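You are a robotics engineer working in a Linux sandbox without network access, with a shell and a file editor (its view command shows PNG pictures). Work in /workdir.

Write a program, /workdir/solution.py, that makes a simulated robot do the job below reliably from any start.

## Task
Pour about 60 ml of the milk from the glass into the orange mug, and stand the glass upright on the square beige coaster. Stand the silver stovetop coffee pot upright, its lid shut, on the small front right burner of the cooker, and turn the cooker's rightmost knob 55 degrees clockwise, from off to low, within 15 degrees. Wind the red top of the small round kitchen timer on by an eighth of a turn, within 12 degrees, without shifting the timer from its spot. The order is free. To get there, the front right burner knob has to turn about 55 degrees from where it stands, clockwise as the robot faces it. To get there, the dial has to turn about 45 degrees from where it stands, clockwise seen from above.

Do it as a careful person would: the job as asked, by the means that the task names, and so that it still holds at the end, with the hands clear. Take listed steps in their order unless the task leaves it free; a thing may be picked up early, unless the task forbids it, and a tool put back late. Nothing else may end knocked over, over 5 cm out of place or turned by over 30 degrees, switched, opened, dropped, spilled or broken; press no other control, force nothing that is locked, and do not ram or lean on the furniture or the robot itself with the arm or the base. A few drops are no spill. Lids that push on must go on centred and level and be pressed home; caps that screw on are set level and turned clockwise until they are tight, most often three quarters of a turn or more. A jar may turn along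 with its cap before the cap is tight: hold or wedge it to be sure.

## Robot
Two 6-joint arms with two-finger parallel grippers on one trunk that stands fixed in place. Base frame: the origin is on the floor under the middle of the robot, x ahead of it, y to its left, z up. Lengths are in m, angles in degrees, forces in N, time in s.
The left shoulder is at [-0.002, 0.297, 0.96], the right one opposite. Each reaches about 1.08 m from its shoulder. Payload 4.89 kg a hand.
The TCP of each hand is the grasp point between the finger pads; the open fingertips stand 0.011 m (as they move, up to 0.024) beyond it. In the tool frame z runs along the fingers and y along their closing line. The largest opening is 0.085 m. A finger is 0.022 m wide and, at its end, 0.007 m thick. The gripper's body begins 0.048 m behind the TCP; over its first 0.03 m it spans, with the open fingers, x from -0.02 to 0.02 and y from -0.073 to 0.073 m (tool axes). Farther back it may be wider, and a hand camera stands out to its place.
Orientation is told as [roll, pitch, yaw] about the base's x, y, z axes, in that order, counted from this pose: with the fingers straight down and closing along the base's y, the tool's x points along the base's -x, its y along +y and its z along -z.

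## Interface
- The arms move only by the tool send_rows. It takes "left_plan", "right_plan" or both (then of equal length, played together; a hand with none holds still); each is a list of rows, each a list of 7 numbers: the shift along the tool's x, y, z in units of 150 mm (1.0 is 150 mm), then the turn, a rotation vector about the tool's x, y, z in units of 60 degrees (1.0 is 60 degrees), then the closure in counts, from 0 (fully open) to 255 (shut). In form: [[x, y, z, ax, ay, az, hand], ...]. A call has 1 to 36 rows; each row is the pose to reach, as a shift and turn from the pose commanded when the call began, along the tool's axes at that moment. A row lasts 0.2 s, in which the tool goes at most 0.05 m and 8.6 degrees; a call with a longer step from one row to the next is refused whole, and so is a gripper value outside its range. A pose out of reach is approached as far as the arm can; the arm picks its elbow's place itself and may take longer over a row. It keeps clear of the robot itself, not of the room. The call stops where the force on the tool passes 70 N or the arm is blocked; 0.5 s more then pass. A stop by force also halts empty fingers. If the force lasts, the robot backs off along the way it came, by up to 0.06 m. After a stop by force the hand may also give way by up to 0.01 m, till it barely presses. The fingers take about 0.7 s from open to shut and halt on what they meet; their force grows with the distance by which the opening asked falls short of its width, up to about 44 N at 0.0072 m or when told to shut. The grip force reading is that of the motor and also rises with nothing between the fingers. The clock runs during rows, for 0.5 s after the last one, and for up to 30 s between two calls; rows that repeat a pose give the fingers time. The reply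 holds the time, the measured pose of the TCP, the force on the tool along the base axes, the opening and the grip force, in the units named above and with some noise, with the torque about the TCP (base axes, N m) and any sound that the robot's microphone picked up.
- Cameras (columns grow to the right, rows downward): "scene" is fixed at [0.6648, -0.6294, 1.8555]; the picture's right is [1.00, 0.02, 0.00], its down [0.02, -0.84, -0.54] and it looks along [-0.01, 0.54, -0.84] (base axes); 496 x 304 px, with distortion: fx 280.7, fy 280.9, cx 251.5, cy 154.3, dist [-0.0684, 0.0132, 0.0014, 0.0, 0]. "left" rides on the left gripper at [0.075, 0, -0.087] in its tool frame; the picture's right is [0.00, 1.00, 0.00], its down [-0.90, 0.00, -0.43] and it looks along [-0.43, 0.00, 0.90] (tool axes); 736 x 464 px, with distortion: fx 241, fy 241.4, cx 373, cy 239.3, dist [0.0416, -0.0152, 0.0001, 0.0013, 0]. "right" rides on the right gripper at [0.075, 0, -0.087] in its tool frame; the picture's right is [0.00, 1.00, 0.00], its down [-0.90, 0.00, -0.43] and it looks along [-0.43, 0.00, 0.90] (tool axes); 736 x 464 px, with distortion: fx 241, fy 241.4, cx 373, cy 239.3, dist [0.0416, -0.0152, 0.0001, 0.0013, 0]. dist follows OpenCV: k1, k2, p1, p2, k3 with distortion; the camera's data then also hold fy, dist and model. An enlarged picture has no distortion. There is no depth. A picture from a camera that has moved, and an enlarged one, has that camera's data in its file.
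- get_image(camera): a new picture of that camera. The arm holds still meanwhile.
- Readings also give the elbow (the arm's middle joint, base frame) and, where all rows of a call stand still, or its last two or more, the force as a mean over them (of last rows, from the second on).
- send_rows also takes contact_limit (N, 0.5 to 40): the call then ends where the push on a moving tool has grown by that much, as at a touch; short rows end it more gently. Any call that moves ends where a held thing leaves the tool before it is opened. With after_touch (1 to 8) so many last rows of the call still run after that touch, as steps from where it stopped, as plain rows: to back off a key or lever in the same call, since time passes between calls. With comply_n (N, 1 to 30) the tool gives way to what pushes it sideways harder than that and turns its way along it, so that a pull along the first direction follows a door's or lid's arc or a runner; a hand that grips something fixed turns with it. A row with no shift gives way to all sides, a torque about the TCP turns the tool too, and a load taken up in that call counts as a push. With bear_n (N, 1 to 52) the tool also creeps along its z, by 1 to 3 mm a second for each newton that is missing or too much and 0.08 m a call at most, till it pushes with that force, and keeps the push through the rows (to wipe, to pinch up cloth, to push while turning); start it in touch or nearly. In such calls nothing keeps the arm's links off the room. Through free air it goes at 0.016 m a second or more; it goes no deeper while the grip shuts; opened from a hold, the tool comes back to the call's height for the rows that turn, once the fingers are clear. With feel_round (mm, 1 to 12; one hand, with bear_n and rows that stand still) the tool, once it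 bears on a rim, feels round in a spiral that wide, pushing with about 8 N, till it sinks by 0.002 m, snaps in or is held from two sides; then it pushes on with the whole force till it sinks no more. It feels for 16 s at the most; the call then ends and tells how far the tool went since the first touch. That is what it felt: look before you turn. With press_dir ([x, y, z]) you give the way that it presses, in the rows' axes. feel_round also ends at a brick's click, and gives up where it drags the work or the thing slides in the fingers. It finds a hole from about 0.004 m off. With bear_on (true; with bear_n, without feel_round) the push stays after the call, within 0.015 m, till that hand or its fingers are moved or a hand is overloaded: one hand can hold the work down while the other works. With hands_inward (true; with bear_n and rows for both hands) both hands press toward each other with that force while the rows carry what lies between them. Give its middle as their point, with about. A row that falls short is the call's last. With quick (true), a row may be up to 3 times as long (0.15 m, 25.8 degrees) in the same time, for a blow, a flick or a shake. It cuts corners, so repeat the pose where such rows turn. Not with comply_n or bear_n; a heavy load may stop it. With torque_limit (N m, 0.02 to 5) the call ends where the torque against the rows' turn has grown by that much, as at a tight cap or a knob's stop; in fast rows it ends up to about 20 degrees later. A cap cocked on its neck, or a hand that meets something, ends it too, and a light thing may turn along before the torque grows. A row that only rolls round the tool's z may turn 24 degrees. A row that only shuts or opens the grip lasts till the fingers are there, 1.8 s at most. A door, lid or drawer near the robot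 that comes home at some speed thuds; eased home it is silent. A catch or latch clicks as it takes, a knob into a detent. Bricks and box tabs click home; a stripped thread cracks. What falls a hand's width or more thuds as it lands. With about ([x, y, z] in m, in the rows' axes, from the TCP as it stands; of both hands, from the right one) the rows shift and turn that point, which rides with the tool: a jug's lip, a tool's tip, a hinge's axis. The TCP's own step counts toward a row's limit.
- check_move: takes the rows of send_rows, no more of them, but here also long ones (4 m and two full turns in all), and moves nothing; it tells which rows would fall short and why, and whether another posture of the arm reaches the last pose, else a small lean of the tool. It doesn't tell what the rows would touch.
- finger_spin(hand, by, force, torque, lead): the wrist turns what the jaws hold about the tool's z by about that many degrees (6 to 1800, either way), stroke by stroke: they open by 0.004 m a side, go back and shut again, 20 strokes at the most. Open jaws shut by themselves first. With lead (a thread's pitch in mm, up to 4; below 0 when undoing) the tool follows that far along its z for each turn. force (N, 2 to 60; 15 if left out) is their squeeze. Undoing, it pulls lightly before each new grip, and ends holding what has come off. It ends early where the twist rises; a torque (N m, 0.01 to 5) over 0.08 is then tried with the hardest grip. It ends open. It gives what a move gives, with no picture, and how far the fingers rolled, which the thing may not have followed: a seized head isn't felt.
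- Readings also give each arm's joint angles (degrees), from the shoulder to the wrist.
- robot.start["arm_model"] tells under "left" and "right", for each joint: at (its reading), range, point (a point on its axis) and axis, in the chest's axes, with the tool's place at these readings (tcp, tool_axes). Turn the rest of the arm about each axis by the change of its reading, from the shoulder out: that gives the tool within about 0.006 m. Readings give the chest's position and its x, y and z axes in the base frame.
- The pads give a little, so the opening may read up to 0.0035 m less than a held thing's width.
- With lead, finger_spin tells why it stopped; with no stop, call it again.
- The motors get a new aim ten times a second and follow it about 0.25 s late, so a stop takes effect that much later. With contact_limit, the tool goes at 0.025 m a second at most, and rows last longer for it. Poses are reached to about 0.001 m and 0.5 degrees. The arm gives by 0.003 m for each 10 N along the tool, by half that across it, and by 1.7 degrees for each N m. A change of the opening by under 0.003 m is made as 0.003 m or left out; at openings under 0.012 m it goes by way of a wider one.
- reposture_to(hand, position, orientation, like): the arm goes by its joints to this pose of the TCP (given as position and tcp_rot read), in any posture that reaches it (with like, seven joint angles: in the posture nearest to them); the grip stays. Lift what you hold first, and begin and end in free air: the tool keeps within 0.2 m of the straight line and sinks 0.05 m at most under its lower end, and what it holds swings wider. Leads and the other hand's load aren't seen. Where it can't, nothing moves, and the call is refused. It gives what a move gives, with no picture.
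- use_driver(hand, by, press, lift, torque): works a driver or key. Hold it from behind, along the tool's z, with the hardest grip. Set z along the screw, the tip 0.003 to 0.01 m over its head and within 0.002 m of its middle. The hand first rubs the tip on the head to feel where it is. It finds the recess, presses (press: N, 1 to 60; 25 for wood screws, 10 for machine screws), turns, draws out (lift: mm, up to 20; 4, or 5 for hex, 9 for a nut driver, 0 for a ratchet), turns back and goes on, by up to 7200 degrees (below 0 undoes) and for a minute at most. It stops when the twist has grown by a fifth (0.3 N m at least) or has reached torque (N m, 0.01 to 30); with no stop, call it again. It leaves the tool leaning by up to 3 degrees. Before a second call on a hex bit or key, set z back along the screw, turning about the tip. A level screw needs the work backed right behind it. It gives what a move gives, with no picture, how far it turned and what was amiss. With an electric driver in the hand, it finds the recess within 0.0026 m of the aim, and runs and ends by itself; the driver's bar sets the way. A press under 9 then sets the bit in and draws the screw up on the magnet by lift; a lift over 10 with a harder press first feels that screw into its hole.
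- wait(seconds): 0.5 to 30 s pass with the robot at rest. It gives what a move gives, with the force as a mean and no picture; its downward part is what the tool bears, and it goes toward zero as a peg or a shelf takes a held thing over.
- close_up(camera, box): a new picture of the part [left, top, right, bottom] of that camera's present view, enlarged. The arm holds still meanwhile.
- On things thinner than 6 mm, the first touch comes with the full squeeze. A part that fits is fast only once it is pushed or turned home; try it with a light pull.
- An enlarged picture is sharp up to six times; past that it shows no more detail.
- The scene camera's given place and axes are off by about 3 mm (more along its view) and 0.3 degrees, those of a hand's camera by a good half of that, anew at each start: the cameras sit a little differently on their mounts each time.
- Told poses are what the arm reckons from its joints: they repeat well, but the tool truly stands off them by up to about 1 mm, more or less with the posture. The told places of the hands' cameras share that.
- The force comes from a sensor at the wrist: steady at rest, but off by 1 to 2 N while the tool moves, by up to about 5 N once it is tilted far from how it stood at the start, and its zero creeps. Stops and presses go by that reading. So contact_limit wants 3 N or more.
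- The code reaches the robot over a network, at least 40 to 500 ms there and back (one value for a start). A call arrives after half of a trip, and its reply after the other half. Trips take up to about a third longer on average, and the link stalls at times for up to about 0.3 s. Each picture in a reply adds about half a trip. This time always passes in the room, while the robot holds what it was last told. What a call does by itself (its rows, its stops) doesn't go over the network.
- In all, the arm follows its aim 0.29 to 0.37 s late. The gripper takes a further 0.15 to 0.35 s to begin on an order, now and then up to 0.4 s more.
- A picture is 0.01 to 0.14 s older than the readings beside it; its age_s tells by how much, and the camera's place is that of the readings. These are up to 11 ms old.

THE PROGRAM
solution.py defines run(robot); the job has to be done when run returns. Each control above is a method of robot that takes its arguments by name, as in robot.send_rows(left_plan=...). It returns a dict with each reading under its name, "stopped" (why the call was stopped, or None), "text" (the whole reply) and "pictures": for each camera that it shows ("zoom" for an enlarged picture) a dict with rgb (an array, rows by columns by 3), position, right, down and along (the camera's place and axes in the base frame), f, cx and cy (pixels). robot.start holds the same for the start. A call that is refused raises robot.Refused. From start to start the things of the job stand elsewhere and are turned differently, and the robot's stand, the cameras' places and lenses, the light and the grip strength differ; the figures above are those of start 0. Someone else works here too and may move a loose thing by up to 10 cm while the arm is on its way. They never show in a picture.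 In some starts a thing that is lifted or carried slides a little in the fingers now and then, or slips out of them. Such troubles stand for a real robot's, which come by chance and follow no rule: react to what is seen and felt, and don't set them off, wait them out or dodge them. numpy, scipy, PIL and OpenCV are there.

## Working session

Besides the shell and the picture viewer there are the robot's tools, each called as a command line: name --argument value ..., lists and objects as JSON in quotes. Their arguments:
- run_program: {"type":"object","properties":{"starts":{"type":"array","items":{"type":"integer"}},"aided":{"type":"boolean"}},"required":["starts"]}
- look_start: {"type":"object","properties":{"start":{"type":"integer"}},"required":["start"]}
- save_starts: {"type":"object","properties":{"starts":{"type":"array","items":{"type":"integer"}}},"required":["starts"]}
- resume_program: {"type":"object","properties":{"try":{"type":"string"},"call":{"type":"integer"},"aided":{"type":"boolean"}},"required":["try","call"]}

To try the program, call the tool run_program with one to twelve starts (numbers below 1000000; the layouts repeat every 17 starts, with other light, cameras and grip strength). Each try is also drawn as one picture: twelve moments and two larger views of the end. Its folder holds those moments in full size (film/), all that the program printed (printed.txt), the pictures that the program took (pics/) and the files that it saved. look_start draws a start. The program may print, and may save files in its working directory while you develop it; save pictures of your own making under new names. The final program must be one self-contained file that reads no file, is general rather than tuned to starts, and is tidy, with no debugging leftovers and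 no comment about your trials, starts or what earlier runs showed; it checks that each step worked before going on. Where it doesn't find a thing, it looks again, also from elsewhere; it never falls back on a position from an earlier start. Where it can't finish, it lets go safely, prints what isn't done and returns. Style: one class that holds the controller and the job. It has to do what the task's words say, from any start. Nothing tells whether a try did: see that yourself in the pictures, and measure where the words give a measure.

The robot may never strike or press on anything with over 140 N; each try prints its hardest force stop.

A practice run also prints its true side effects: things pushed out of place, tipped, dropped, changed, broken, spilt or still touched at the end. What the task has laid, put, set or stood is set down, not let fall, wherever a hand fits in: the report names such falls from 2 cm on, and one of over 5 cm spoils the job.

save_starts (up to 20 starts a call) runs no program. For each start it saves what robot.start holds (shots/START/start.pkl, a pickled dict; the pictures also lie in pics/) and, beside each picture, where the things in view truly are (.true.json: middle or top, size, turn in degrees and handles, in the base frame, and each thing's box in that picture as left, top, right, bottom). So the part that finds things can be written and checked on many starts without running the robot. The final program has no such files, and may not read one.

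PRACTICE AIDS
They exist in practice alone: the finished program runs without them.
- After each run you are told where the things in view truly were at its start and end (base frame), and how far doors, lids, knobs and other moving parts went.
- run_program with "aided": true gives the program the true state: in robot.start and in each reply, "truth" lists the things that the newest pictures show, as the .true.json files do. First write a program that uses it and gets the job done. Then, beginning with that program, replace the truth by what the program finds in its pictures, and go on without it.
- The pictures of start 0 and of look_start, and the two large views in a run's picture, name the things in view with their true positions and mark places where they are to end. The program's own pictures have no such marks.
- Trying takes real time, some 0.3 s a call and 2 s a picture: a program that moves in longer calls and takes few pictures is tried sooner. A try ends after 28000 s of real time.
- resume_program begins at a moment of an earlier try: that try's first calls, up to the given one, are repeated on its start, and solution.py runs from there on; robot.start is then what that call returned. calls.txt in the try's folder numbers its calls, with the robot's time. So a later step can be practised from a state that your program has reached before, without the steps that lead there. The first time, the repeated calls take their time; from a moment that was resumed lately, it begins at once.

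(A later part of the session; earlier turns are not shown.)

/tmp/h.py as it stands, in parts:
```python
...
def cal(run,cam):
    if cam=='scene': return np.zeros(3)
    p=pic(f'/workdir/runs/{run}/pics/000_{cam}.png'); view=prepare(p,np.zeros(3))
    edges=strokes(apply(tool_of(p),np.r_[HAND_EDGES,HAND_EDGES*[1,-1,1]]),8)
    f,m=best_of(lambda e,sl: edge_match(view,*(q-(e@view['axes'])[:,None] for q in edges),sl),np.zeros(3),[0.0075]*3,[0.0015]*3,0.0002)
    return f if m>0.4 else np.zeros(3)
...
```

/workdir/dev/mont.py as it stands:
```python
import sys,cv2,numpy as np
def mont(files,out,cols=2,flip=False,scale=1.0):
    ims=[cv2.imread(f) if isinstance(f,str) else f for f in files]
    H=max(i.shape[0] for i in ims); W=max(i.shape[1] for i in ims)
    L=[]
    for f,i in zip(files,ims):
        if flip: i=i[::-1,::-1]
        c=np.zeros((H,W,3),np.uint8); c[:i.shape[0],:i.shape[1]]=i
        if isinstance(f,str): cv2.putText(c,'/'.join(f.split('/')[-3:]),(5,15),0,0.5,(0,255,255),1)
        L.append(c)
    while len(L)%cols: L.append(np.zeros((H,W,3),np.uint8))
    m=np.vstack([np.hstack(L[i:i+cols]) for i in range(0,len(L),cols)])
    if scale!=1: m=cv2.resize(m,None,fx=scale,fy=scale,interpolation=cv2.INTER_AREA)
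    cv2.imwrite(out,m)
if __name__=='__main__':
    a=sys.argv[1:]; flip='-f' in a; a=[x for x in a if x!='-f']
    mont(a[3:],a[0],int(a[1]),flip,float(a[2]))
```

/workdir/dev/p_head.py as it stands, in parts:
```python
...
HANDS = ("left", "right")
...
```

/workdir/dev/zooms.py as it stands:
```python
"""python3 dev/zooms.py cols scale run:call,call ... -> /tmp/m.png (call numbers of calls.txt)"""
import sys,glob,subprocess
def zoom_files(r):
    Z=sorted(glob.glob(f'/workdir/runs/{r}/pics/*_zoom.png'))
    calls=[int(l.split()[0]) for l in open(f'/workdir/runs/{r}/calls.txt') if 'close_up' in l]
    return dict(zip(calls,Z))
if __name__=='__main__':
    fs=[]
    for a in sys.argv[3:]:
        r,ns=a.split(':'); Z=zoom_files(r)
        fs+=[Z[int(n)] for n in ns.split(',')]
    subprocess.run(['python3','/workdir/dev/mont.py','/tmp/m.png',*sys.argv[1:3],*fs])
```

run_program --starts '[19,20,21,22,23,24,25,27]' --aided true

```text
start 19: the program ran to its end; ended at 158 s after 118 calls; force stops 0; side effects: none; picture: runs/010_start19/film.png
truly, at the start (base frame, m): milk glass middle [0.869, -0.367, 0.96], turned 94.0 degrees; mug middle [0.716, -0.225, 0.958], turned -119.0 degrees; coaster middle [0.515, -0.363, 0.913], turned 155.0 degrees; stovetop coffee pot middle [0.589, 0.018, 0.985], turned 12.0 degrees; front right burner top [0.595, 0.28, 0.928], turned -90.0 degrees; front right burner knob middle [0.955, 0.16, 1.05], turned to 0.0 degrees (shut 0.0, open 165.0); dial middle [0.535, -0.135, 0.958], turned to 0.0 degrees (shut 0.0, open 355.0); kitchen timer middle [0.535, -0.135, 0.927], turned -35.0 degrees; stovetop coffee pot lid middle [0.57, 0.012, 1.065], turned to -0.0 degrees (shut 0.0, open 105.0)
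truly, at the end (base frame, m): milk glass middle [0.516, -0.363, 0.967], turned 69.0 degrees; mug middle [0.716, -0.225, 0.958], turned -119.0 degrees; coaster middle [0.515, -0.363, 0.913], turned 155.0 degrees; stovetop coffee pot middle [0.614, 0.289, 1.003], turned 21.0 degrees; front right burner top [0.595, 0.28, 0.928], turned -90.0 degrees; front right burner knob middle [0.955, 0.16, 1.05], turned to 56.0 degrees (shut 0.0, open 165.0); dial middle [0.535, -0.135, 0.958], turned to 45.8 degrees (shut 0.0, open 355.0); kitchen timer middle [0.535, -0.135, 0.927], turned -35.0 degrees; stovetop coffee pot lid middle [0.596, 0.28, 1.083], turned to -0.0 degrees (shut 0.0, open 105.0)
truly, parts that move: front right burner knob turns from 0 (shut) to 165 (open) degrees: 0 at the start, 0 to 56 on the way, 56 at the end; dial turns from 0 (shut) to 355 (open) degrees: 0 at the start, 0 to 46.8 on the way, 45.8 at the end; stovetop coffee pot lid turns from 0 (shut) to 105 (open) degrees: -0 at the start, -0 to -0 on the way, -0 at the end; pan cabinet drawer slides from 0 (shut) to 404 (open) mm: 0 at the start, 0 to 0 on the way, 0 at the end; back right burner knob turns from 0 (shut) to 165 (open) degrees: 0 at the start, 0 to 0 on the way, 0 at the end; oven knob turns from 0 (shut) to 240 (open) degrees: 0 at the start, 0 to 0 on the way, 0 at the end; pepper shaker flap turns from 0 (shut) to 130 (open) degrees: -0 at the start, -0 to -0 on the way, -0 at the end
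pour az 38 gamma 50 lift 17 onset 57.6 end 74.7 milk 106.9 -> [] N [1.18 1.13 0.29 0.32]
poured 69.0 of 107 knob 56 wound 46 t 158
The job is done.

start 20: the program ran to its end; ended at 205 s after 155 calls; force stops 0; side effects: none; picture: runs/010_start20/film.png
truly, at the start (base frame, m): milk glass middle [0.624, -0.113, 0.96], turned 28.0 degrees; mug middle [0.792, -0.163, 0.958], turned -17.0 degrees; coaster middle [0.448, -0.411, 0.913], turned 17.0 degrees; stovetop coffee pot middle [0.568, 0.049, 0.985], turned -149.0 degrees; front right burner top [0.545, 0.33, 0.928], turned -90.0 degrees; front right burner knob middle [0.905, 0.21, 1.05], turned to 0.0 degrees (shut 0.0, open 165.0); dial middle [0.471, -0.215, 0.958], turned to 0.0 degrees (shut 0.0, open 355.0); kitchen timer middle [0.471, -0.215, 0.927], turned -29.0 degrees; stovetop coffee pot lid middle [0.583, 0.06, 1.065], turned to -0.0 degrees (shut 0.0, open 105.0)
truly, at the end (base frame, m): milk glass middle [0.446, -0.404, 0.967], turned 9.0 degrees; mug middle [0.792, -0.163, 0.958], turned -17.0 degrees; coaster middle [0.448, -0.411, 0.913], turned 17.0 degrees; stovetop coffee pot middle [0.562, 0.321, 1.003], turned -33.0 degrees; front right burner top [0.545, 0.33, 0.928], turned -90.0 degrees; front right burner knob middle [0.905, 0.21, 1.05], turned to 55.7 degrees (shut 0.0, open 165.0); dial middle [0.471, -0.215, 0.958], turned to 45.9 degrees (shut 0.0, open 355.0); kitchen timer middle [0.471, -0.215, 0.927], turned -29.0 degrees; stovetop coffee pot lid middle [0.545, 0.331, 1.083], turned to -0.0 degrees (shut 0.0, open 105.0)
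truly, parts that move: front right burner knob turns from 0 (shut) to 165 (open) degrees: 0 at the start, 0 to 55.7 on the way, 55.7 at the end; dial turns from 0 (shut) to 355 (open) degrees: 0 at the start, 0 to 46.9 on the way, 45.9 at the end; stovetop coffee pot lid turns from 0 (shut) to 105 (open) degrees: -0 at the start, -0 to -0 on the way, -0 at the end; pan cabinet drawer slides from 0 (shut) to 404 (open) mm: 0 at the start, 0 to 0 on the way, 0 at the end; back right burner knob turns from 0 (shut) to 165 (open) degrees: 0 at the start, 0 to 0 on the way, 0 at the end; oven knob turns from 0 (shut) to 240 (open) degrees: 0 at the start, 0 to 0 on the way, 0 at the end
pour az 21 gamma -60 lift 12 onset 53.3 end 70.0 milk 125.6 -> [62.4] N [-1.16 -1.15 -1.94 -1.94]
poured 63.2 of 126 knob 55 wound 46 t 204
The job is done.

start 21: the program ran to its end; ended at 171 s after 125 calls; force stops 0; side effects: none; picture: runs/010_start21/film.png
truly, at the start (base frame, m): milk glass middle [0.934, -0.18, 0.96], turned -63.0 degrees; mug middle [0.649, -0.204, 0.958], turned -111.0 degrees; coaster middle [0.701, -0.445, 0.913], turned 77.0 degrees; stovetop coffee pot middle [0.67, 0.089, 0.985], turned 7.0 degrees; front right burner top [0.645, 0.33, 0.928], turned -90.0 degrees; front right burner knob middle [1.005, 0.21, 1.05], turned to 0.0 degrees (shut 0.0, open 165.0); dial middle [0.545, -0.075, 0.958], turned to 0.0 degrees (shut 0.0, open 355.0); kitchen timer middle [0.545, -0.075, 0.927], turned -96.0 degrees; stovetop coffee pot lid middle [0.651, 0.085, 1.065], turned to -0.0 degrees (shut 0.0, open 105.0); carrot end middle [0.564, -0.699, 0.925], turned 180.0 degrees; scrap dish middle [0.58, -0.7, 0.931], turned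 -180.0 degrees; celery end middle [0.589, -0.687, 0.924], turned -180.0 degrees; lemon rind middle [0.586, -0.712, 0.924], turned -178.0 degrees
truly, at the end (base frame, m): milk glass middle [0.699, -0.443, 0.967], turned -92.0 degrees; mug middle [0.649, -0.204, 0.958], turned -111.0 degrees; coaster middle [0.701, -0.445, 0.913], turned 77.0 degrees; stovetop coffee pot middle [0.663, 0.333, 1.003], turned 12.0 degrees; front right burner top [0.645, 0.33, 0.928], turned -90.0 degrees; front right burner knob middle [1.005, 0.21, 1.05], turned to 56.2 degrees (shut 0.0, open 165.0); dial middle [0.545, -0.075, 0.958], turned to 45.6 degrees (shut 0.0, open 355.0); kitchen timer middle [0.545, -0.075, 0.927], turned -96.0 degrees; stovetop coffee pot lid middle [0.644, 0.328, 1.083], turned to -0.0 degrees (shut 0.0, open 105.0)
truly, parts that move: front right burner knob turns from 0 (shut) to 165 (open) degrees: 0 at the start, 0 to 56.2 on the way, 56.2 at the end; dial turns from 0 (shut) to 355 (open) degrees: 0 at the start, 0 to 46.5 on the way, 45.6 at the end; stovetop coffee pot lid turns from 0 (shut) to 105 (open) degrees: -0 at the start, -0 to -0 on the way, -0 at the end; pan cabinet drawer slides from 0 (shut) to 404 (open) mm: 0 at the start, 0 to 0 on the way, 0 at the end; back right burner knob turns from 0 (shut) to 165 (open) degrees: 0 at the start, 0 to 0 on the way, 0 at the end; oven knob turns from 0 (shut) to 240 (open) degrees: 0 at the start, 0 to 0 on the way, 0 at the end; cloves shaker flap turns from 0 (shut) to 130 (open) degrees: -0 at the start, -0 to -0 on the way, -0 at the end
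pour az 11 gamma -40 lift 14 onset 50.5 end 67.5 milk 136.4 -> [72.3] N [3.53 3.55 3.14 3.15]
poured 61.7 of 136 knob 55 wound 46 t 170
The job is done.

start 22: the program ran to its end; ended at 216 s after 138 calls; force stops 0; side effects: none; picture: runs/010_start22/film.png
truly, at the start (base frame, m): milk glass middle [0.682, -0.489, 0.96], turned 84.0 degrees; mug middle [0.852, -0.066, 0.958], turned -114.0 degrees; coaster middle [0.892, -0.374, 0.913], turned 13.0 degrees; stovetop coffee pot middle [0.665, -0.054, 0.985], turned -134.0 degrees; front right burner top [0.595, 0.23, 0.928], turned -90.0 degrees; front right burner knob middle [0.955, 0.11, 1.05], turned to 0.0 degrees (shut 0.0, open 165.0); dial middle [0.514, -0.138, 0.958], turned to 0.0 degrees (shut 0.0, open 355.0); kitchen timer middle [0.514, -0.138, 0.927], turned 102.0 degrees; stovetop coffee pot lid middle [0.677, -0.039, 1.065], turned to -0.0 degrees (shut 0.0, open 105.0)
truly, at the end (base frame, m): milk glass middle [0.896, -0.383, 0.967], turned 88.0 degrees; mug middle [0.852, -0.066, 0.958], turned -114.0 degrees; coaster middle [0.892, -0.374, 0.913], turned 13.0 degrees; stovetop coffee pot middle [0.596, 0.213, 1.003], turned -91.0 degrees; front right burner top [0.595, 0.23, 0.928], turned -90.0 degrees; front right burner knob middle [0.955, 0.11, 1.05], turned to 55.8 degrees (shut 0.0, open 165.0); dial middle [0.515, -0.136, 0.958], turned to 45.3 degrees (shut 0.0, open 355.0); kitchen timer middle [0.515, -0.136, 0.927], turned 102.0 degrees; stovetop coffee pot lid middle [0.594, 0.232, 1.083], turned to -0.0 degrees (shut 0.0, open 105.0)
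truly, parts that move: front right burner knob turns from 0 (shut) to 165 (open) degrees: 0 at the start, 0 to 55.8 on the way, 55.8 at the end; dial turns from 0 (shut) to 355 (open) degrees: 0 at the start, 0 to 46.7 on the way, 45.3 at the end; stovetop coffee pot lid turns from 0 (shut) to 105 (open) degrees: -0 at the start, -0 to -0 on the way, -0 at the end; oven knob turns from 0 (shut) to 240 (open) degrees: 0 at the start, 0 to 0 on the way, 0 at the end; back right burner knob turns from 0 (shut) to 165 (open) degrees: 0 at the start, 0 to 0 on the way, 0 at the end; pan cabinet drawer slides from 0 (shut) to 404 (open) mm: 0 at the start, 0 to 0 on the way, 0 at the end; dill shaker flap turns from 0 (shut) to 130 (open) degrees: -0 at the start, -0 to -0 on the way, -0 at the end; nutmeg shaker flap turns from 0 (shut) to 130 (open) degrees: -0 at the start, -0 to -0 on the way, -0 at the end
pour az 25 gamma -70 lift 10 onset 56.2 end 73.0 milk 113.4 -> [56.4] N [0.63 0.62 0.16 0.15]
poured 54.7 of 113 knob 55 wound 46 t 215
The job is done.

start 23: the program ran to its end; ended at 270 s after 163 calls; force stops 0; side effects: none; picture: runs/010_start23/film.png
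truly, at the start (base frame, m): milk glass middle [0.903, -0.41, 0.96], turned -80.0 degrees; mug middle [0.951, -0.041, 0.958], turned 33.0 degrees; coaster middle [0.663, -0.445, 0.913], turned 139.0 degrees; stovetop coffee pot middle [0.643, -0.007, 0.985], turned -50.0 degrees; front right burner top [0.645, 0.28, 0.928], turned -90.0 degrees; front right burner knob middle [1.005, 0.16, 1.05], turned to 0.0 degrees (shut 0.0, open 165.0); dial middle [0.6, -0.172, 0.958], turned to 0.0 degrees (shut 0.0, open 355.0); kitchen timer middle [0.6, -0.172, 0.927], turned -1.0 degrees; stovetop coffee pot lid middle [0.63, 0.007, 1.065], turned to -0.0 degrees (shut 0.0, open 105.0)
truly, at the end (base frame, m): milk glass middle [0.658, -0.439, 0.967], turned -76.0 degrees; mug middle [0.951, -0.041, 0.958], turned 33.0 degrees; coaster middle [0.663, -0.445, 0.913], turned 139.0 degrees; stovetop coffee pot middle [0.661, 0.273, 1.003], turned -26.0 degrees; front right burner top [0.645, 0.28, 0.928], turned -90.0 degrees; front right burner knob middle [1.005, 0.16, 1.05], turned to 55.8 degrees (shut 0.0, open 165.0); dial middle [0.601, -0.172, 0.958], turned to 44.7 degrees (shut 0.0, open 355.0); kitchen timer middle [0.601, -0.172, 0.927], turned -2.0 degrees; stovetop coffee pot lid middle [0.643, 0.28, 1.083], turned to -0.0 degrees (shut 0.0, open 105.0)
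truly, parts that move: front right burner knob turns from 0 (shut) to 165 (open) degrees: 0 at the start, 0 to 55.8 on the way, 55.8 at the end; dial turns from 0 (shut) to 355 (open) degrees: 0 at the start, 0 to 46.2 on the way, 44.7 at the end; stovetop coffee pot lid turns from 0 (shut) to 105 (open) degrees: -0 at the start, -0 to -0 on the way, -0 at the end; pan cabinet drawer slides from 0 (shut) to 404 (open) mm: 0 at the start, 0 to 0 on the way, 0 at the end; back right burner knob turns from 0 (shut) to 165 (open) degrees: 0 at the start, 0 to 0 on the way, 0 at the end; oven knob turns from 0 (shut) to 240 (open) degrees: 0 at the start, 0 to 0 on the way, 0 at the end; pepper shaker flap turns from 0 (shut) to 130 (open) degrees: -0 at the start, -0 to -0 on the way, -0 at the end; dill shaker flap turns from 0 (shut) to 130 (open) degrees: -0 at the start, -0 to -0 on the way, -0 at the end
pour az 23 gamma 70 lift 15 onset 48.2 end 65.7 milk 144.3 -> [80.1] N [2.72 2.75 2.04 2.02]
poured 61.2 of 144 knob 55 wound 46 t 268
The job is done.

start 24: the program ran to its end; ended at 216 s after 124 calls; force stops 0; side effects: none; picture: runs/010_start24/film.png
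truly, at the start (base frame, m): milk glass middle [0.812, -0.161, 0.96], turned -160.0 degrees; mug middle [0.842, 0.014, 0.958], turned 163.0 degrees; coaster middle [0.609, -0.267, 0.913], turned 180.0 degrees; stovetop coffee pot middle [0.677, 0.071, 0.985], turned 1.0 degrees; front right burner top [0.645, 0.33, 0.928], turned -90.0 degrees; front right burner knob middle [1.005, 0.21, 1.05], turned to 0.0 degrees (shut 0.0, open 165.0); dial middle [0.581, -0.129, 0.958], turned to 0.0 degrees (shut 0.0, open 355.0); kitchen timer middle [0.581, -0.129, 0.927], turned 101.0 degrees; carrot end middle [0.564, -0.699, 0.925], turned 180.0 degrees; scrap dish middle [0.58, -0.7, 0.931], turned -180.0 degrees; celery end middle [0.589, -0.687, 0.924], turned -180.0 degrees; lemon rind middle [0.586, -0.712, 0.924], turned -178.0 degrees; stovetop coffee pot lid middle [0.658, 0.069, 1.065], turned to -0.0 degrees (shut 0.0, open 105.0)
truly, at the end (base frame, m): milk glass middle [0.609, -0.269, 0.967], turned -165.0 degrees; mug middle [0.842, 0.014, 0.958], turned 163.0 degrees; coaster middle [0.609, -0.267, 0.913], turned 180.0 degrees; stovetop coffee pot middle [0.665, 0.334, 1.003], turned 15.0 degrees; front right burner top [0.645, 0.33, 0.928], turned -90.0 degrees; front right burner knob middle [1.005, 0.21, 1.05], turned to 56.1 degrees (shut 0.0, open 165.0); dial middle [0.583, -0.127, 0.958], turned to 44.1 degrees (shut 0.0, open 355.0); kitchen timer middle [0.583, -0.127, 0.927], turned 99.0 degrees; stovetop coffee pot lid middle [0.646, 0.328, 1.083], turned to -0.0 degrees (shut 0.0, open 105.0)
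truly, parts that move: front right burner knob turns from 0 (shut) to 165 (open) degrees: 0 at the start, 0 to 56.1 on the way, 56.1 at the end; dial turns from 0 (shut) to 355 (open) degrees: 0 at the start, 0 to 45.5 on the way, 44.1 at the end; stovetop coffee pot lid turns from 0 (shut) to 105 (open) degrees: -0 at the start, -0 to -0 on the way, -0 at the end; pan cabinet drawer slides from 0 (shut) to 404 (open) mm: 0 at the start, 0 to 0 on the way, 0 at the end; back right burner knob turns from 0 (shut) to 165 (open) degrees: 0 at the start, 0 to 0 on the way, 0 at the end; oven knob turns from 0 (shut) to 240 (open) degrees: 0 at the start, 0 to 0 on the way, 0 at the end
pour az 28 gamma 60 lift 24 onset 46.3 end 64.4 milk 150.2 -> [89.4] N [2.67 2.66 2.7  2.69]
poured 60.8 of 150 knob 57 wound 44 t 214
The job is done.

start 25: the program ran to its end; ended at 196 s after 165 calls; force stops 0; side effects: none; picture: runs/010_start25/film.png
truly, at the start (base frame, m): milk glass middle [0.801, -0.211, 0.96], turned -50.0 degrees; mug middle [0.871, -0.048, 0.958], turned -173.0 degrees; coaster middle [0.555, -0.429, 0.913], turned 51.0 degrees; stovetop coffee pot middle [0.673, 0.05, 0.985], turned 108.0 degrees; front right burner top [0.595, 0.33, 0.928], turned -90.0 degrees; front right burner knob middle [0.955, 0.21, 1.05], turned to 0.0 degrees (shut 0.0, open 165.0); dial middle [0.53, -0.089, 0.958], turned to 0.0 degrees (shut 0.0, open 355.0); kitchen timer middle [0.53, -0.089, 0.927], turned -151.0 degrees; stovetop coffee pot lid middle [0.681, 0.032, 1.065], turned to -0.0 degrees (shut 0.0, open 105.0)
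truly, at the end (base frame, m): milk glass middle [0.559, -0.434, 0.967], turned -80.0 degrees; mug middle [0.871, -0.048, 0.958], turned -173.0 degrees; coaster middle [0.555, -0.429, 0.913], turned 51.0 degrees; stovetop coffee pot middle [0.591, 0.349, 1.003], turned 100.0 degrees; front right burner top [0.595, 0.33, 0.928], turned -90.0 degrees; front right burner knob middle [0.955, 0.21, 1.05], turned to 55.8 degrees (shut 0.0, open 165.0); dial middle [0.53, -0.089, 0.958], turned to 45.8 degrees (shut 0.0, open 355.0); kitchen timer middle [0.53, -0.089, 0.927], turned -151.0 degrees; stovetop coffee pot lid middle [0.596, 0.33, 1.083], turned to -0.0 degrees (shut 0.0, open 105.0)
truly, parts that move: front right burner knob turns from 0 (shut) to 165 (open) degrees: 0 at the start, 0 to 55.8 on the way, 55.8 at the end; dial turns from 0 (shut) to 355 (open) degrees: 0 at the start, 0 to 46.8 on the way, 45.8 at the end; stovetop coffee pot lid turns from 0 (shut) to 105 (open) degrees: -0 at the start, -0 to -0 on the way, -0 at the end; pan cabinet drawer slides from 0 (shut) to 404 (open) mm: 0 at the start, 0 to 0 on the way, 0 at the end; back right burner knob turns from 0 (shut) to 165 (open) degrees: 0 at the start, 0 to 0 on the way, 0 at the end; oven knob turns from 0 (shut) to 240 (open) degrees: 0 at the start, 0 to 0 on the way, 0 at the end; cloves shaker flap turns from 0 (shut) to 130 (open) degrees: -0 at the start, -0 to -0 on the way, -0 at the end; dill shaker flap turns from 0 (shut) to 130 (open) degrees: -0 at the start, -0 to -0 on the way, -0 at the end
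pour az 24 gamma 70 lift 9 onset 57.3 end 74.3 milk 108.5 -> [39.3] N [3.43 3.42 2.27 2.25]
poured 69.2 of 109 knob 55 wound 46 t 195
The job is done.

start 27: the program ran to its end; ended at 228 s after 155 calls; force stops 0; side effects: none; picture: runs/010_start27/film.png
truly, at the start (base frame, m): milk glass middle [0.722, -0.254, 0.96], turned -16.0 degrees; mug middle [0.727, 0.042, 0.958], turned 120.0 degrees; coaster middle [0.568, -0.451, 0.913], turned -141.0 degrees; stovetop coffee pot middle [0.49, 0.061, 0.985], turned -125.0 degrees; front right burner top [0.545, 0.33, 0.928], turned -90.0 degrees; front right burner knob middle [0.905, 0.21, 1.05], turned to 0.0 degrees (shut 0.0, open 165.0); dial middle [0.453, -0.107, 0.958], turned to 0.0 degrees (shut 0.0, open 355.0); kitchen timer middle [0.453, -0.107, 0.927], turned 11.0 degrees; stovetop coffee pot lid middle [0.5, 0.078, 1.065], turned to -0.0 degrees (shut 0.0, open 105.0)
truly, at the end (base frame, m): milk glass middle [0.571, -0.448, 0.967], turned -39.0 degrees; mug middle [0.727, 0.042, 0.958], turned 120.0 degrees; coaster middle [0.568, -0.451, 0.913], turned -141.0 degrees; stovetop coffee pot middle [0.557, 0.314, 1.003], turned -60.0 degrees; front right burner top [0.545, 0.33, 0.928], turned -90.0 degrees; front right burner knob middle [0.905, 0.21, 1.05], turned to 55.9 degrees (shut 0.0, open 165.0); dial middle [0.451, -0.107, 0.958], turned to 45.4 degrees (shut 0.0, open 355.0); kitchen timer middle [0.451, -0.107, 0.927], turned 11.0 degrees; stovetop coffee pot lid middle [0.546, 0.33, 1.083], turned to -0.0 degrees (shut 0.0, open 105.0)
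truly, parts that move: front right burner knob turns from 0 (shut) to 165 (open) degrees: 0 at the start, 0 to 55.9 on the way, 55.9 at the end; dial turns from 0 (shut) to 355 (open) degrees: 0 at the start, 0 to 46.6 on the way, 45.4 at the end; stovetop coffee pot lid turns from 0 (shut) to 105 (open) degrees: -0 at the start, -0 to -0 on the way, -0 at the end; back right burner knob turns from 0 (shut) to 165 (open) degrees: 0 at the start, 0 to 0 on the way, 0 at the end; oven knob turns from 0 (shut) to 240 (open) degrees: 0 at the start, 0 to 0 on the way, 0 at the end; pan cabinet drawer slides from 0 (shut) to 404 (open) mm: 0 at the start, 0 to 0 on the way, 0 at the end
pour az 33 gamma 60 lift 11 onset 54.6 end 71.3 milk 120.3 -> [120.7 120.7 119.9 119.9 118.2] N [3.62 3.6 ]
pour az 33 gamma 60 lift 11 onset 54.7 end 71.4 milk 119.9 -> [120.7 120.7 119.9 119.9 118.2 119.9] N [3.36 3.38]
pour az 33 gamma 60 lift 11 onset 54.7 end 71.4 milk 119.9 -> [58.7] N [4.   4.02 2.89 2.91]
poured 61.2 of 120 knob 56 wound 47 t 228
The job is done.
```

```bash
cd /workdir; cat > dev/stats.py <<'E'
import sys,glob,re,collections,numpy as np
D=collections.defaultdict(list)
for f in [f for a in sys.argv[1:] for f in sorted(glob.glob(f'/workdir/runs/{a}*/log.txt'))]:
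    run=f.split('/')[-2]
    for l in open(f):
        m=re.match(r'#(\d+) t\d+ (inspect|spot) (\w+) (?:True |False )?([\d.]+) .*?err \[([^\]]*)\](?: dyaw (\S+))?',l)
        if m:
            e=np.hypot(*[float(x) for x in m[5].split()][:2]); D[m[2],m[3],'true' if e<20 else 'FALSE'].append((float(m[4]),e,abs(float(m[6] or 0)),run,m[1]))
        if 'slid' in l or 'TILT' in l or 'watch True' in l or 'RECOVER' in l or 'False' in l and 'spot' in l: print(run,l.strip()[:130])
for k in sorted(D):
    v=sorted(D[k]); s=[x[0] for x in v]; w=max(v,key=lambda x:x[1]); y=max(v,key=lambda x:x[2])
    print(*k,len(v),'scores',s[:3],'med',np.median(s),s[-3:],f'err med {np.median([x[1] for x in v]):.1f} max {w[1]:.1f} ({w[3]} #{w[4]})',f'dyaw {y[2]:.0f} ({y[3]} #{y[4]})' if y[2] else '')
E
python3 dev/stats.py 010; grep -A14 "plan pour" runs/010_start27/log.txt | sed -n 14,45p | cut -c1-140
```

```text
010_start19 #64 t74 load glass  0.0645 [ 0.717 -0.322  0.997] yaw 20 err [-0.  -0.5 34.7] TILT 48 tilt 47 [105.3]
010_start19 #72 t90 load glass  0.0645 [ 0.716 -0.359  0.942] yaw 29 err [-0.5 -0.6  0.9] TILT 1 tilt 0 []
010_start19 #74 t93 load glass  0.0639 [ 0.516 -0.363  0.941] yaw -20 err [-1.5  0.2  1.4] TILT 1 tilt 0 []
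010_start20 #91 t108 load glass  0.0628 [ 0.69  -0.092  0.997] yaw 33 err [ 2.1  0.8 23.1] TILT 43 tilt 43 [126.4]
010_start21 #71 t82 load glass  0.0628 [ 0.564 -0.135  0.985] yaw -10 err [ 1.9  1.8 29.8] TILT 41 tilt 41 [133.9]
010_start22 #65 t93 load glass  0.0629 [0.779 0.025 0.997] yaw 35 err [ 0.3 -0.3 32.5] TILT 45 tilt 46 [111.7]
010_start22 #85 t114 load glass  0.0629 [0.753 0.053 0.952] yaw 31 err [ 0.6 -0.6  2.1] TILT 2 tilt 0 [56.4]
010_start22 #88 t124 load glass  0.0629 [ 0.896 -0.382  0.942] yaw 10 err [ 0.4 -0.3  1.9] TILT 1 tilt 0 [58.7]
010_start23 #35 t46 load pot  0.0784 [0.643 0.282 0.952] yaw -20 err [-0.4 -0.8  0.2] dyaw 6 TILT 1 tilt 1
010_start23 #105 t154 load glass  0.062 [ 0.935 -0.154  1.004] yaw 25 err [ 2.8 -0.  29.4] TILT 38 tilt 38 [143.9]
010_start24 #26 t40 load pot  0.0796 [0.645 0.329 0.953] yaw 20 err [-0.9  0.2 -0.1] dyaw 5 TILT 1 tilt 0
010_start24 #64 t94 load glass  0.0616 [ 0.855 -0.092  1.002] yaw 7 err [ 3.   0.3 26.1] TILT 36 tilt 36 [148.1]
010_start25 #55 t36 watch True 1.6s
010_start25 #109 t98 load glass  0.0629 [ 0.894 -0.156  0.99 ] yaw 7 err [ 4.   0.8 33.8] TILT 47 tilt 47 [104.5]
010_start27 #26 t32 load pot  0.0841 [0.501 0.078 0.929] yaw -126 err [-0.5 -0.8 14.9] dyaw -4 TILT 1 tilt 0
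010_start27 #27 t36 load pot  0.0824 [0.547 0.331 0.953] yaw -70 err [ 0.  -0.6 13.2] dyaw -8 TILT 2 tilt 0
010_start27 #67 t88 load glass slid 0.0619 [ 0.74  -0.086  0.99 ] yaw 15 err [-0.2 -1.1 25. ] TILT 45 tilt 45 [118.2]
010_start27 #72 t94 load glass  0.0619 [ 0.741 -0.126  0.957] yaw 19 err [-0.4 -2.1  0.8] TILT 1 tilt 1 [119.9]
010_start27 #82 t106 load glass slid 0.0619 [ 0.739 -0.085  1.006] yaw 15 err [-1.  -0.8 25.1] TILT 45 tilt 45 [119.9]
010_start27 #87 t111 load glass  0.0619 [ 0.741 -0.125  0.957] yaw 19 err [-0.7 -2.5  0.8] TILT 1 tilt 0 [119.1]
010_start27 #97 t123 load glass  0.0619 [ 0.74  -0.085  1.005] yaw 15 err [-0.5 -0.6 25. ] TILT 44 tilt 44 [119.1]
010_start27 #105 t140 load glass  0.0619 [ 0.74  -0.124  0.957] yaw 19 err [-0.4 -2.4  1. ] TILT 1 tilt 0 [58.7]
010_start27 #107 t145 load glass  0.0616 [ 0.57  -0.45   0.941] yaw -25 err [-2.2 -0.7  1.5] TILT 1 tilt 0 [57.2]
inspect coaster FALSE 4 scores [0.11, 0.13, 0.2] med 0.165 [0.13, 0.2, 0.39] err med 164.2 max 183.5 (010_start25 #76) 
inspect coaster true 19 scores [0.21, 0.27, 0.4] med 0.58 [0.76, 0.81, 0.81] err med 5.6 max 10.0 (010_start20 #114) 
inspect glass FALSE 2 scores [0.17, 0.2] med 0.185 [0.17, 0.2] err med 59.3 max 67.2 (010_start25 #35) 
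inspect glass true 11 scores [0.45, 0.46, 0.51] med 0.55 [0.58, 0.59, 0.72] err med 4.4 max 8.6 (010_start23 #14) 
inspect mug true 9 scores [0.58, 0.59, 0.7] med 0.75 [0.77, 0.77, 0.79] err med 2.3 max 6.1 (010_start20 #35) dyaw 6 (010_start20 #9)
inspect pot FALSE 1 scores [0.55] med 0.55 [0.55] err med 312.1 max 312.1 (010_start23 #13) dyaw 58 (010_start23 #13)
inspect pot true 9 scores [0.6, 0.62, 0.63] med 0.69 [0.7, 0.71, 0.71] err med 2.0 max 5.4 (010_start25 #10) dyaw 6 (010_start23 #10)
inspect shaker FALSE 14 scores [0.09, 0.09, 0.11] med 0.14500000000000002 [0.2, 0.21, 0.22] err med 114.2 max 160.3 (010_start25 #53) 
inspect shaker true 9 scores [0.3, 0.36, 0.43] med 0.47 [0.49, 0.5, 0.5] err med 9.3 max 12.5 (010_start25 #20) 
inspect timer true 9 scores [0.67, 0.67, 0.7] med 0.73 [0.73, 0.76, 0.78] err med 1.8 max 4.8 (010_start20 #34) 
spot glass true 36 scores [0.3, 0.32, 0.32] med 0.45 [0.55, 0.57, 0.6] err med 2.2 max 4.0 (010_start25 #87) 
spot mug true 10 scores [0.47, 0.58, 0.59] med 0.6699999999999999 [0.69, 0.69, 0.71] err med 2.3 max 3.2 (010_start20 #85) dyaw 5 (010_start20 #85)
spot pot true 26 scores [0.35, 0.39, 0.4] med 0.505 [0.63, 0.65, 0.67] err med 1.7 max 3.7 (010_start20 #46) dyaw 10 (010_start27 #36)
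spot timer true 35 scores [0.62, 0.62, 0.64] med 0.71 [0.78, 0.78, 0.79] err med 1.3 max 4.1 (010_start24 #109) 
#70 t88 plan pour az 33 gamma 60 lift 11 onset 54.7 end 71.4
#72 t94 load glass  0.0619 [ 0.741 -0.126  0.957] yaw 19 err [-0.4 -2.1  0.8] TILT 1 tilt 1 [119.9]
#75 t94 watch False 0.5s
#76 t94 spot mug True 0.69 [0.736 0.025 0.91 ] yaw 120 err [-0.4 -0.1  0. ] dyaw 0 
#82 t106 load glass slid 0.0619 [ 0.739 -0.085  1.006] yaw 15 err [-1.  -0.8 25.1] TILT 45 tilt 45 [119.9]
#85 t106 watch False 0.6s
#85 t106 plan pour az 33 gamma 60 lift 11 onset 54.7 end 71.4
#87 t111 load glass  0.0619 [ 0.741 -0.125  0.957] yaw 19 err [-0.7 -2.5  0.8] TILT 1 tilt 0 [119.1]
#90 t111 watch False 0.6s
#91 t111 spot mug True 0.69 [0.736 0.025 0.91 ] yaw 120 err [-0.7 -0.   0. ] dyaw 0 
#97 t123 load glass  0.0619 [ 0.74  -0.085  1.005] yaw 15 err [-0.5 -0.6 25. ] TILT 44 tilt 44 [119.1]
#100 t123 watch False 0.6s
#105 t140 load glass  0.0619 [ 0.74  -0.124  0.957] yaw 19 err [-0.4 -2.4  1. ] TILT 1 tilt 0 [58.7]
#107 t145 load glass  0.0616 [ 0.57  -0.45   0.941] yaw -25 err [-2.2 -0.7  1.5] TILT 1 tilt 0 [57.2]
#110 t145 watch False 0.6s
   #111 t149.4 ['stopped in row 9 (right hand): the force on the tool changed']
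#114 t153 spot glass True 0.55 [ 0.57  -0.45   0.917] yaw -25 err [-0.7 -2.3  0. ] [59.4]
#119 t160 watch False 0.7s
#119 t160 == turn_knob
#122 t168 knob 0.6000000000000001 (0.0, array([ 2.1,  0.1, -5.7]))
   #126 t177.8 ['heard: click']
```

```bash
cd /workdir; sed -n 1,9p runs/010_start23/log.txt | cut -c1-120; grep "#7[0-9]\|#5[0-5]" runs/010_start25/log.txt | cut -c1-120; grep timer runs/010_start24/log.txt | cut -c1-120; python3 dev/zooms.py 4 0.55 010_start23:13,14 010_start25:74,75,76 010_start24:109,111 010_start25:20; cat > /tmp/b.py <<'E'
exec(open('/tmp/h.py').read())
for d in sorted(glob.glob('/workdir/runs/010*')):
    print(d[-7:],*[(cal(d.split('/')[-1],c)*1000).round(1) for c in HANDS])
E
python3 /tmp/b.py
```

```text
#4 t4 cooker [0.6441728 0.2814272 0.928    ] [-0.8  1.4  0. ]
#8 t4 inspect timer 0.73 [ 0.598 -0.17   0.91 ] yaw 0 err [-2.   2.3  0. ]
#9 t4 inspect mug 0.75 [ 0.93  -0.048  0.91 ] yaw 31 err [-5.   3.4  0. ] dyaw -2
#10 t4 inspect pot 0.69 [0.63  0.009 0.91 ] yaw -44 err [-0.3  1.1  0. ] dyaw 6
#13 t4 inspect pot 0.55 [0.665 0.318 0.928] yaw 8 err [ 34.1 310.2  18. ] dyaw 58
#14 t4 inspect glass 0.72 [ 0.897 -0.404  0.91 ] yaw 0 err [-5.8  6.3  0. ]
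#15 t4 inspect coaster 0.81 [ 0.66 -0.44  0.91] yaw 49 err [-2.6  4.6  0. ]
#16 t4 inspect coaster 0.81 [ 0.66 -0.44  0.91] yaw -41 err [-2.6  4.7  0. ]
#17 t4 inspect shaker 0.45 [ 0.793 -0.442  0.91 ] yaw 0
#51 t36 inspect shaker 0.11 [ 0.962 -0.475  0.91 ] yaw 0 err [109.  -75.2   0. ]
#53 t36 inspect shaker 0.14 [ 0.964 -0.516  0.91 ] yaw 0 err [ 110.8 -115.9    0. ]
#55 t36 inspect shaker 0.36 [ 0.849 -0.398  0.91 ] yaw 0 err [-3.7  1.7  0. ]
#55 t36 watch True 1.6s
#76 t68 inspect coaster 0.2 [ 0.691 -0.306  0.91 ] yaw -11 err [136.4 122.8   0. ]
#79 t68 inspect coaster 0.11 [ 0.685 -0.322  0.91 ] yaw -18 err [129.7 107.1   0. ]
#8 t4 inspect timer 0.67 [ 0.583 -0.13   0.91 ] yaw 0 err [ 1.7 -0.7  0. ]
#101 t168 == wind_timer
#103 t172 spot timer True 0.7 [ 0.58 -0.13  0.91] yaw 0 err [-0.8 -1.5  0. ] 
#103 t172 timer yaw 30.0 mark None 0.0
#105 t177 spot timer True 0.62 [ 0.581 -0.127  0.91 ] yaw 0 err [0.4 1.6 0. ] 
#105 t177 timer yaw -70.0 mark None 0.0
#107 t183 spot timer True 0.69 [ 0.583 -0.132  0.91 ] yaw 0 err [ 1.6 -2.9  0. ] 
#107 t183 timer yaw 100.0 mark None 0.0
#109 t187 spot timer True 0.66 [ 0.585 -0.13   0.91 ] yaw 0 err [ 4.  -0.9  0. ] 
#109 t187 timer yaw 170.0 mark 11 0.0
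#111 t189 spot timer True 0.67 [ 0.584 -0.13   0.91 ] yaw 0 err [ 3.5 -0.5  0. ] 
#120 t208 spot timer True 0.62 [ 0.586 -0.128  0.91 ] yaw 0 err [ 3.2 -0.5  0. ] 
#120 t208 timer yaw 170.0 mark 9 44.8
start19 [-0.1 -2.  -2.1] [-0.5 -1.5  2.8]
start20 [-0.5 -0.5 -1.4] [-1.   0.  -1.1]
start21 [0.7 0.1 3.1] [ 0.1 -0.1 -1.7]
start22 [ 1.3 -0.6  1.6] [-1.  -0.1 -0.8]
start23 [-0.5  1.9  2.6] [ 1.  -0.6 -2.6]
start24 [-0.9  0.4  2. ] [-1.6 -0.5  0.2]
start25 [-2.1  0.5  0.3] [-0.4 -0.4 -3.2]
start27 [-0.6  0.6  2.7] [ 1.3 -1.   2.5]
```

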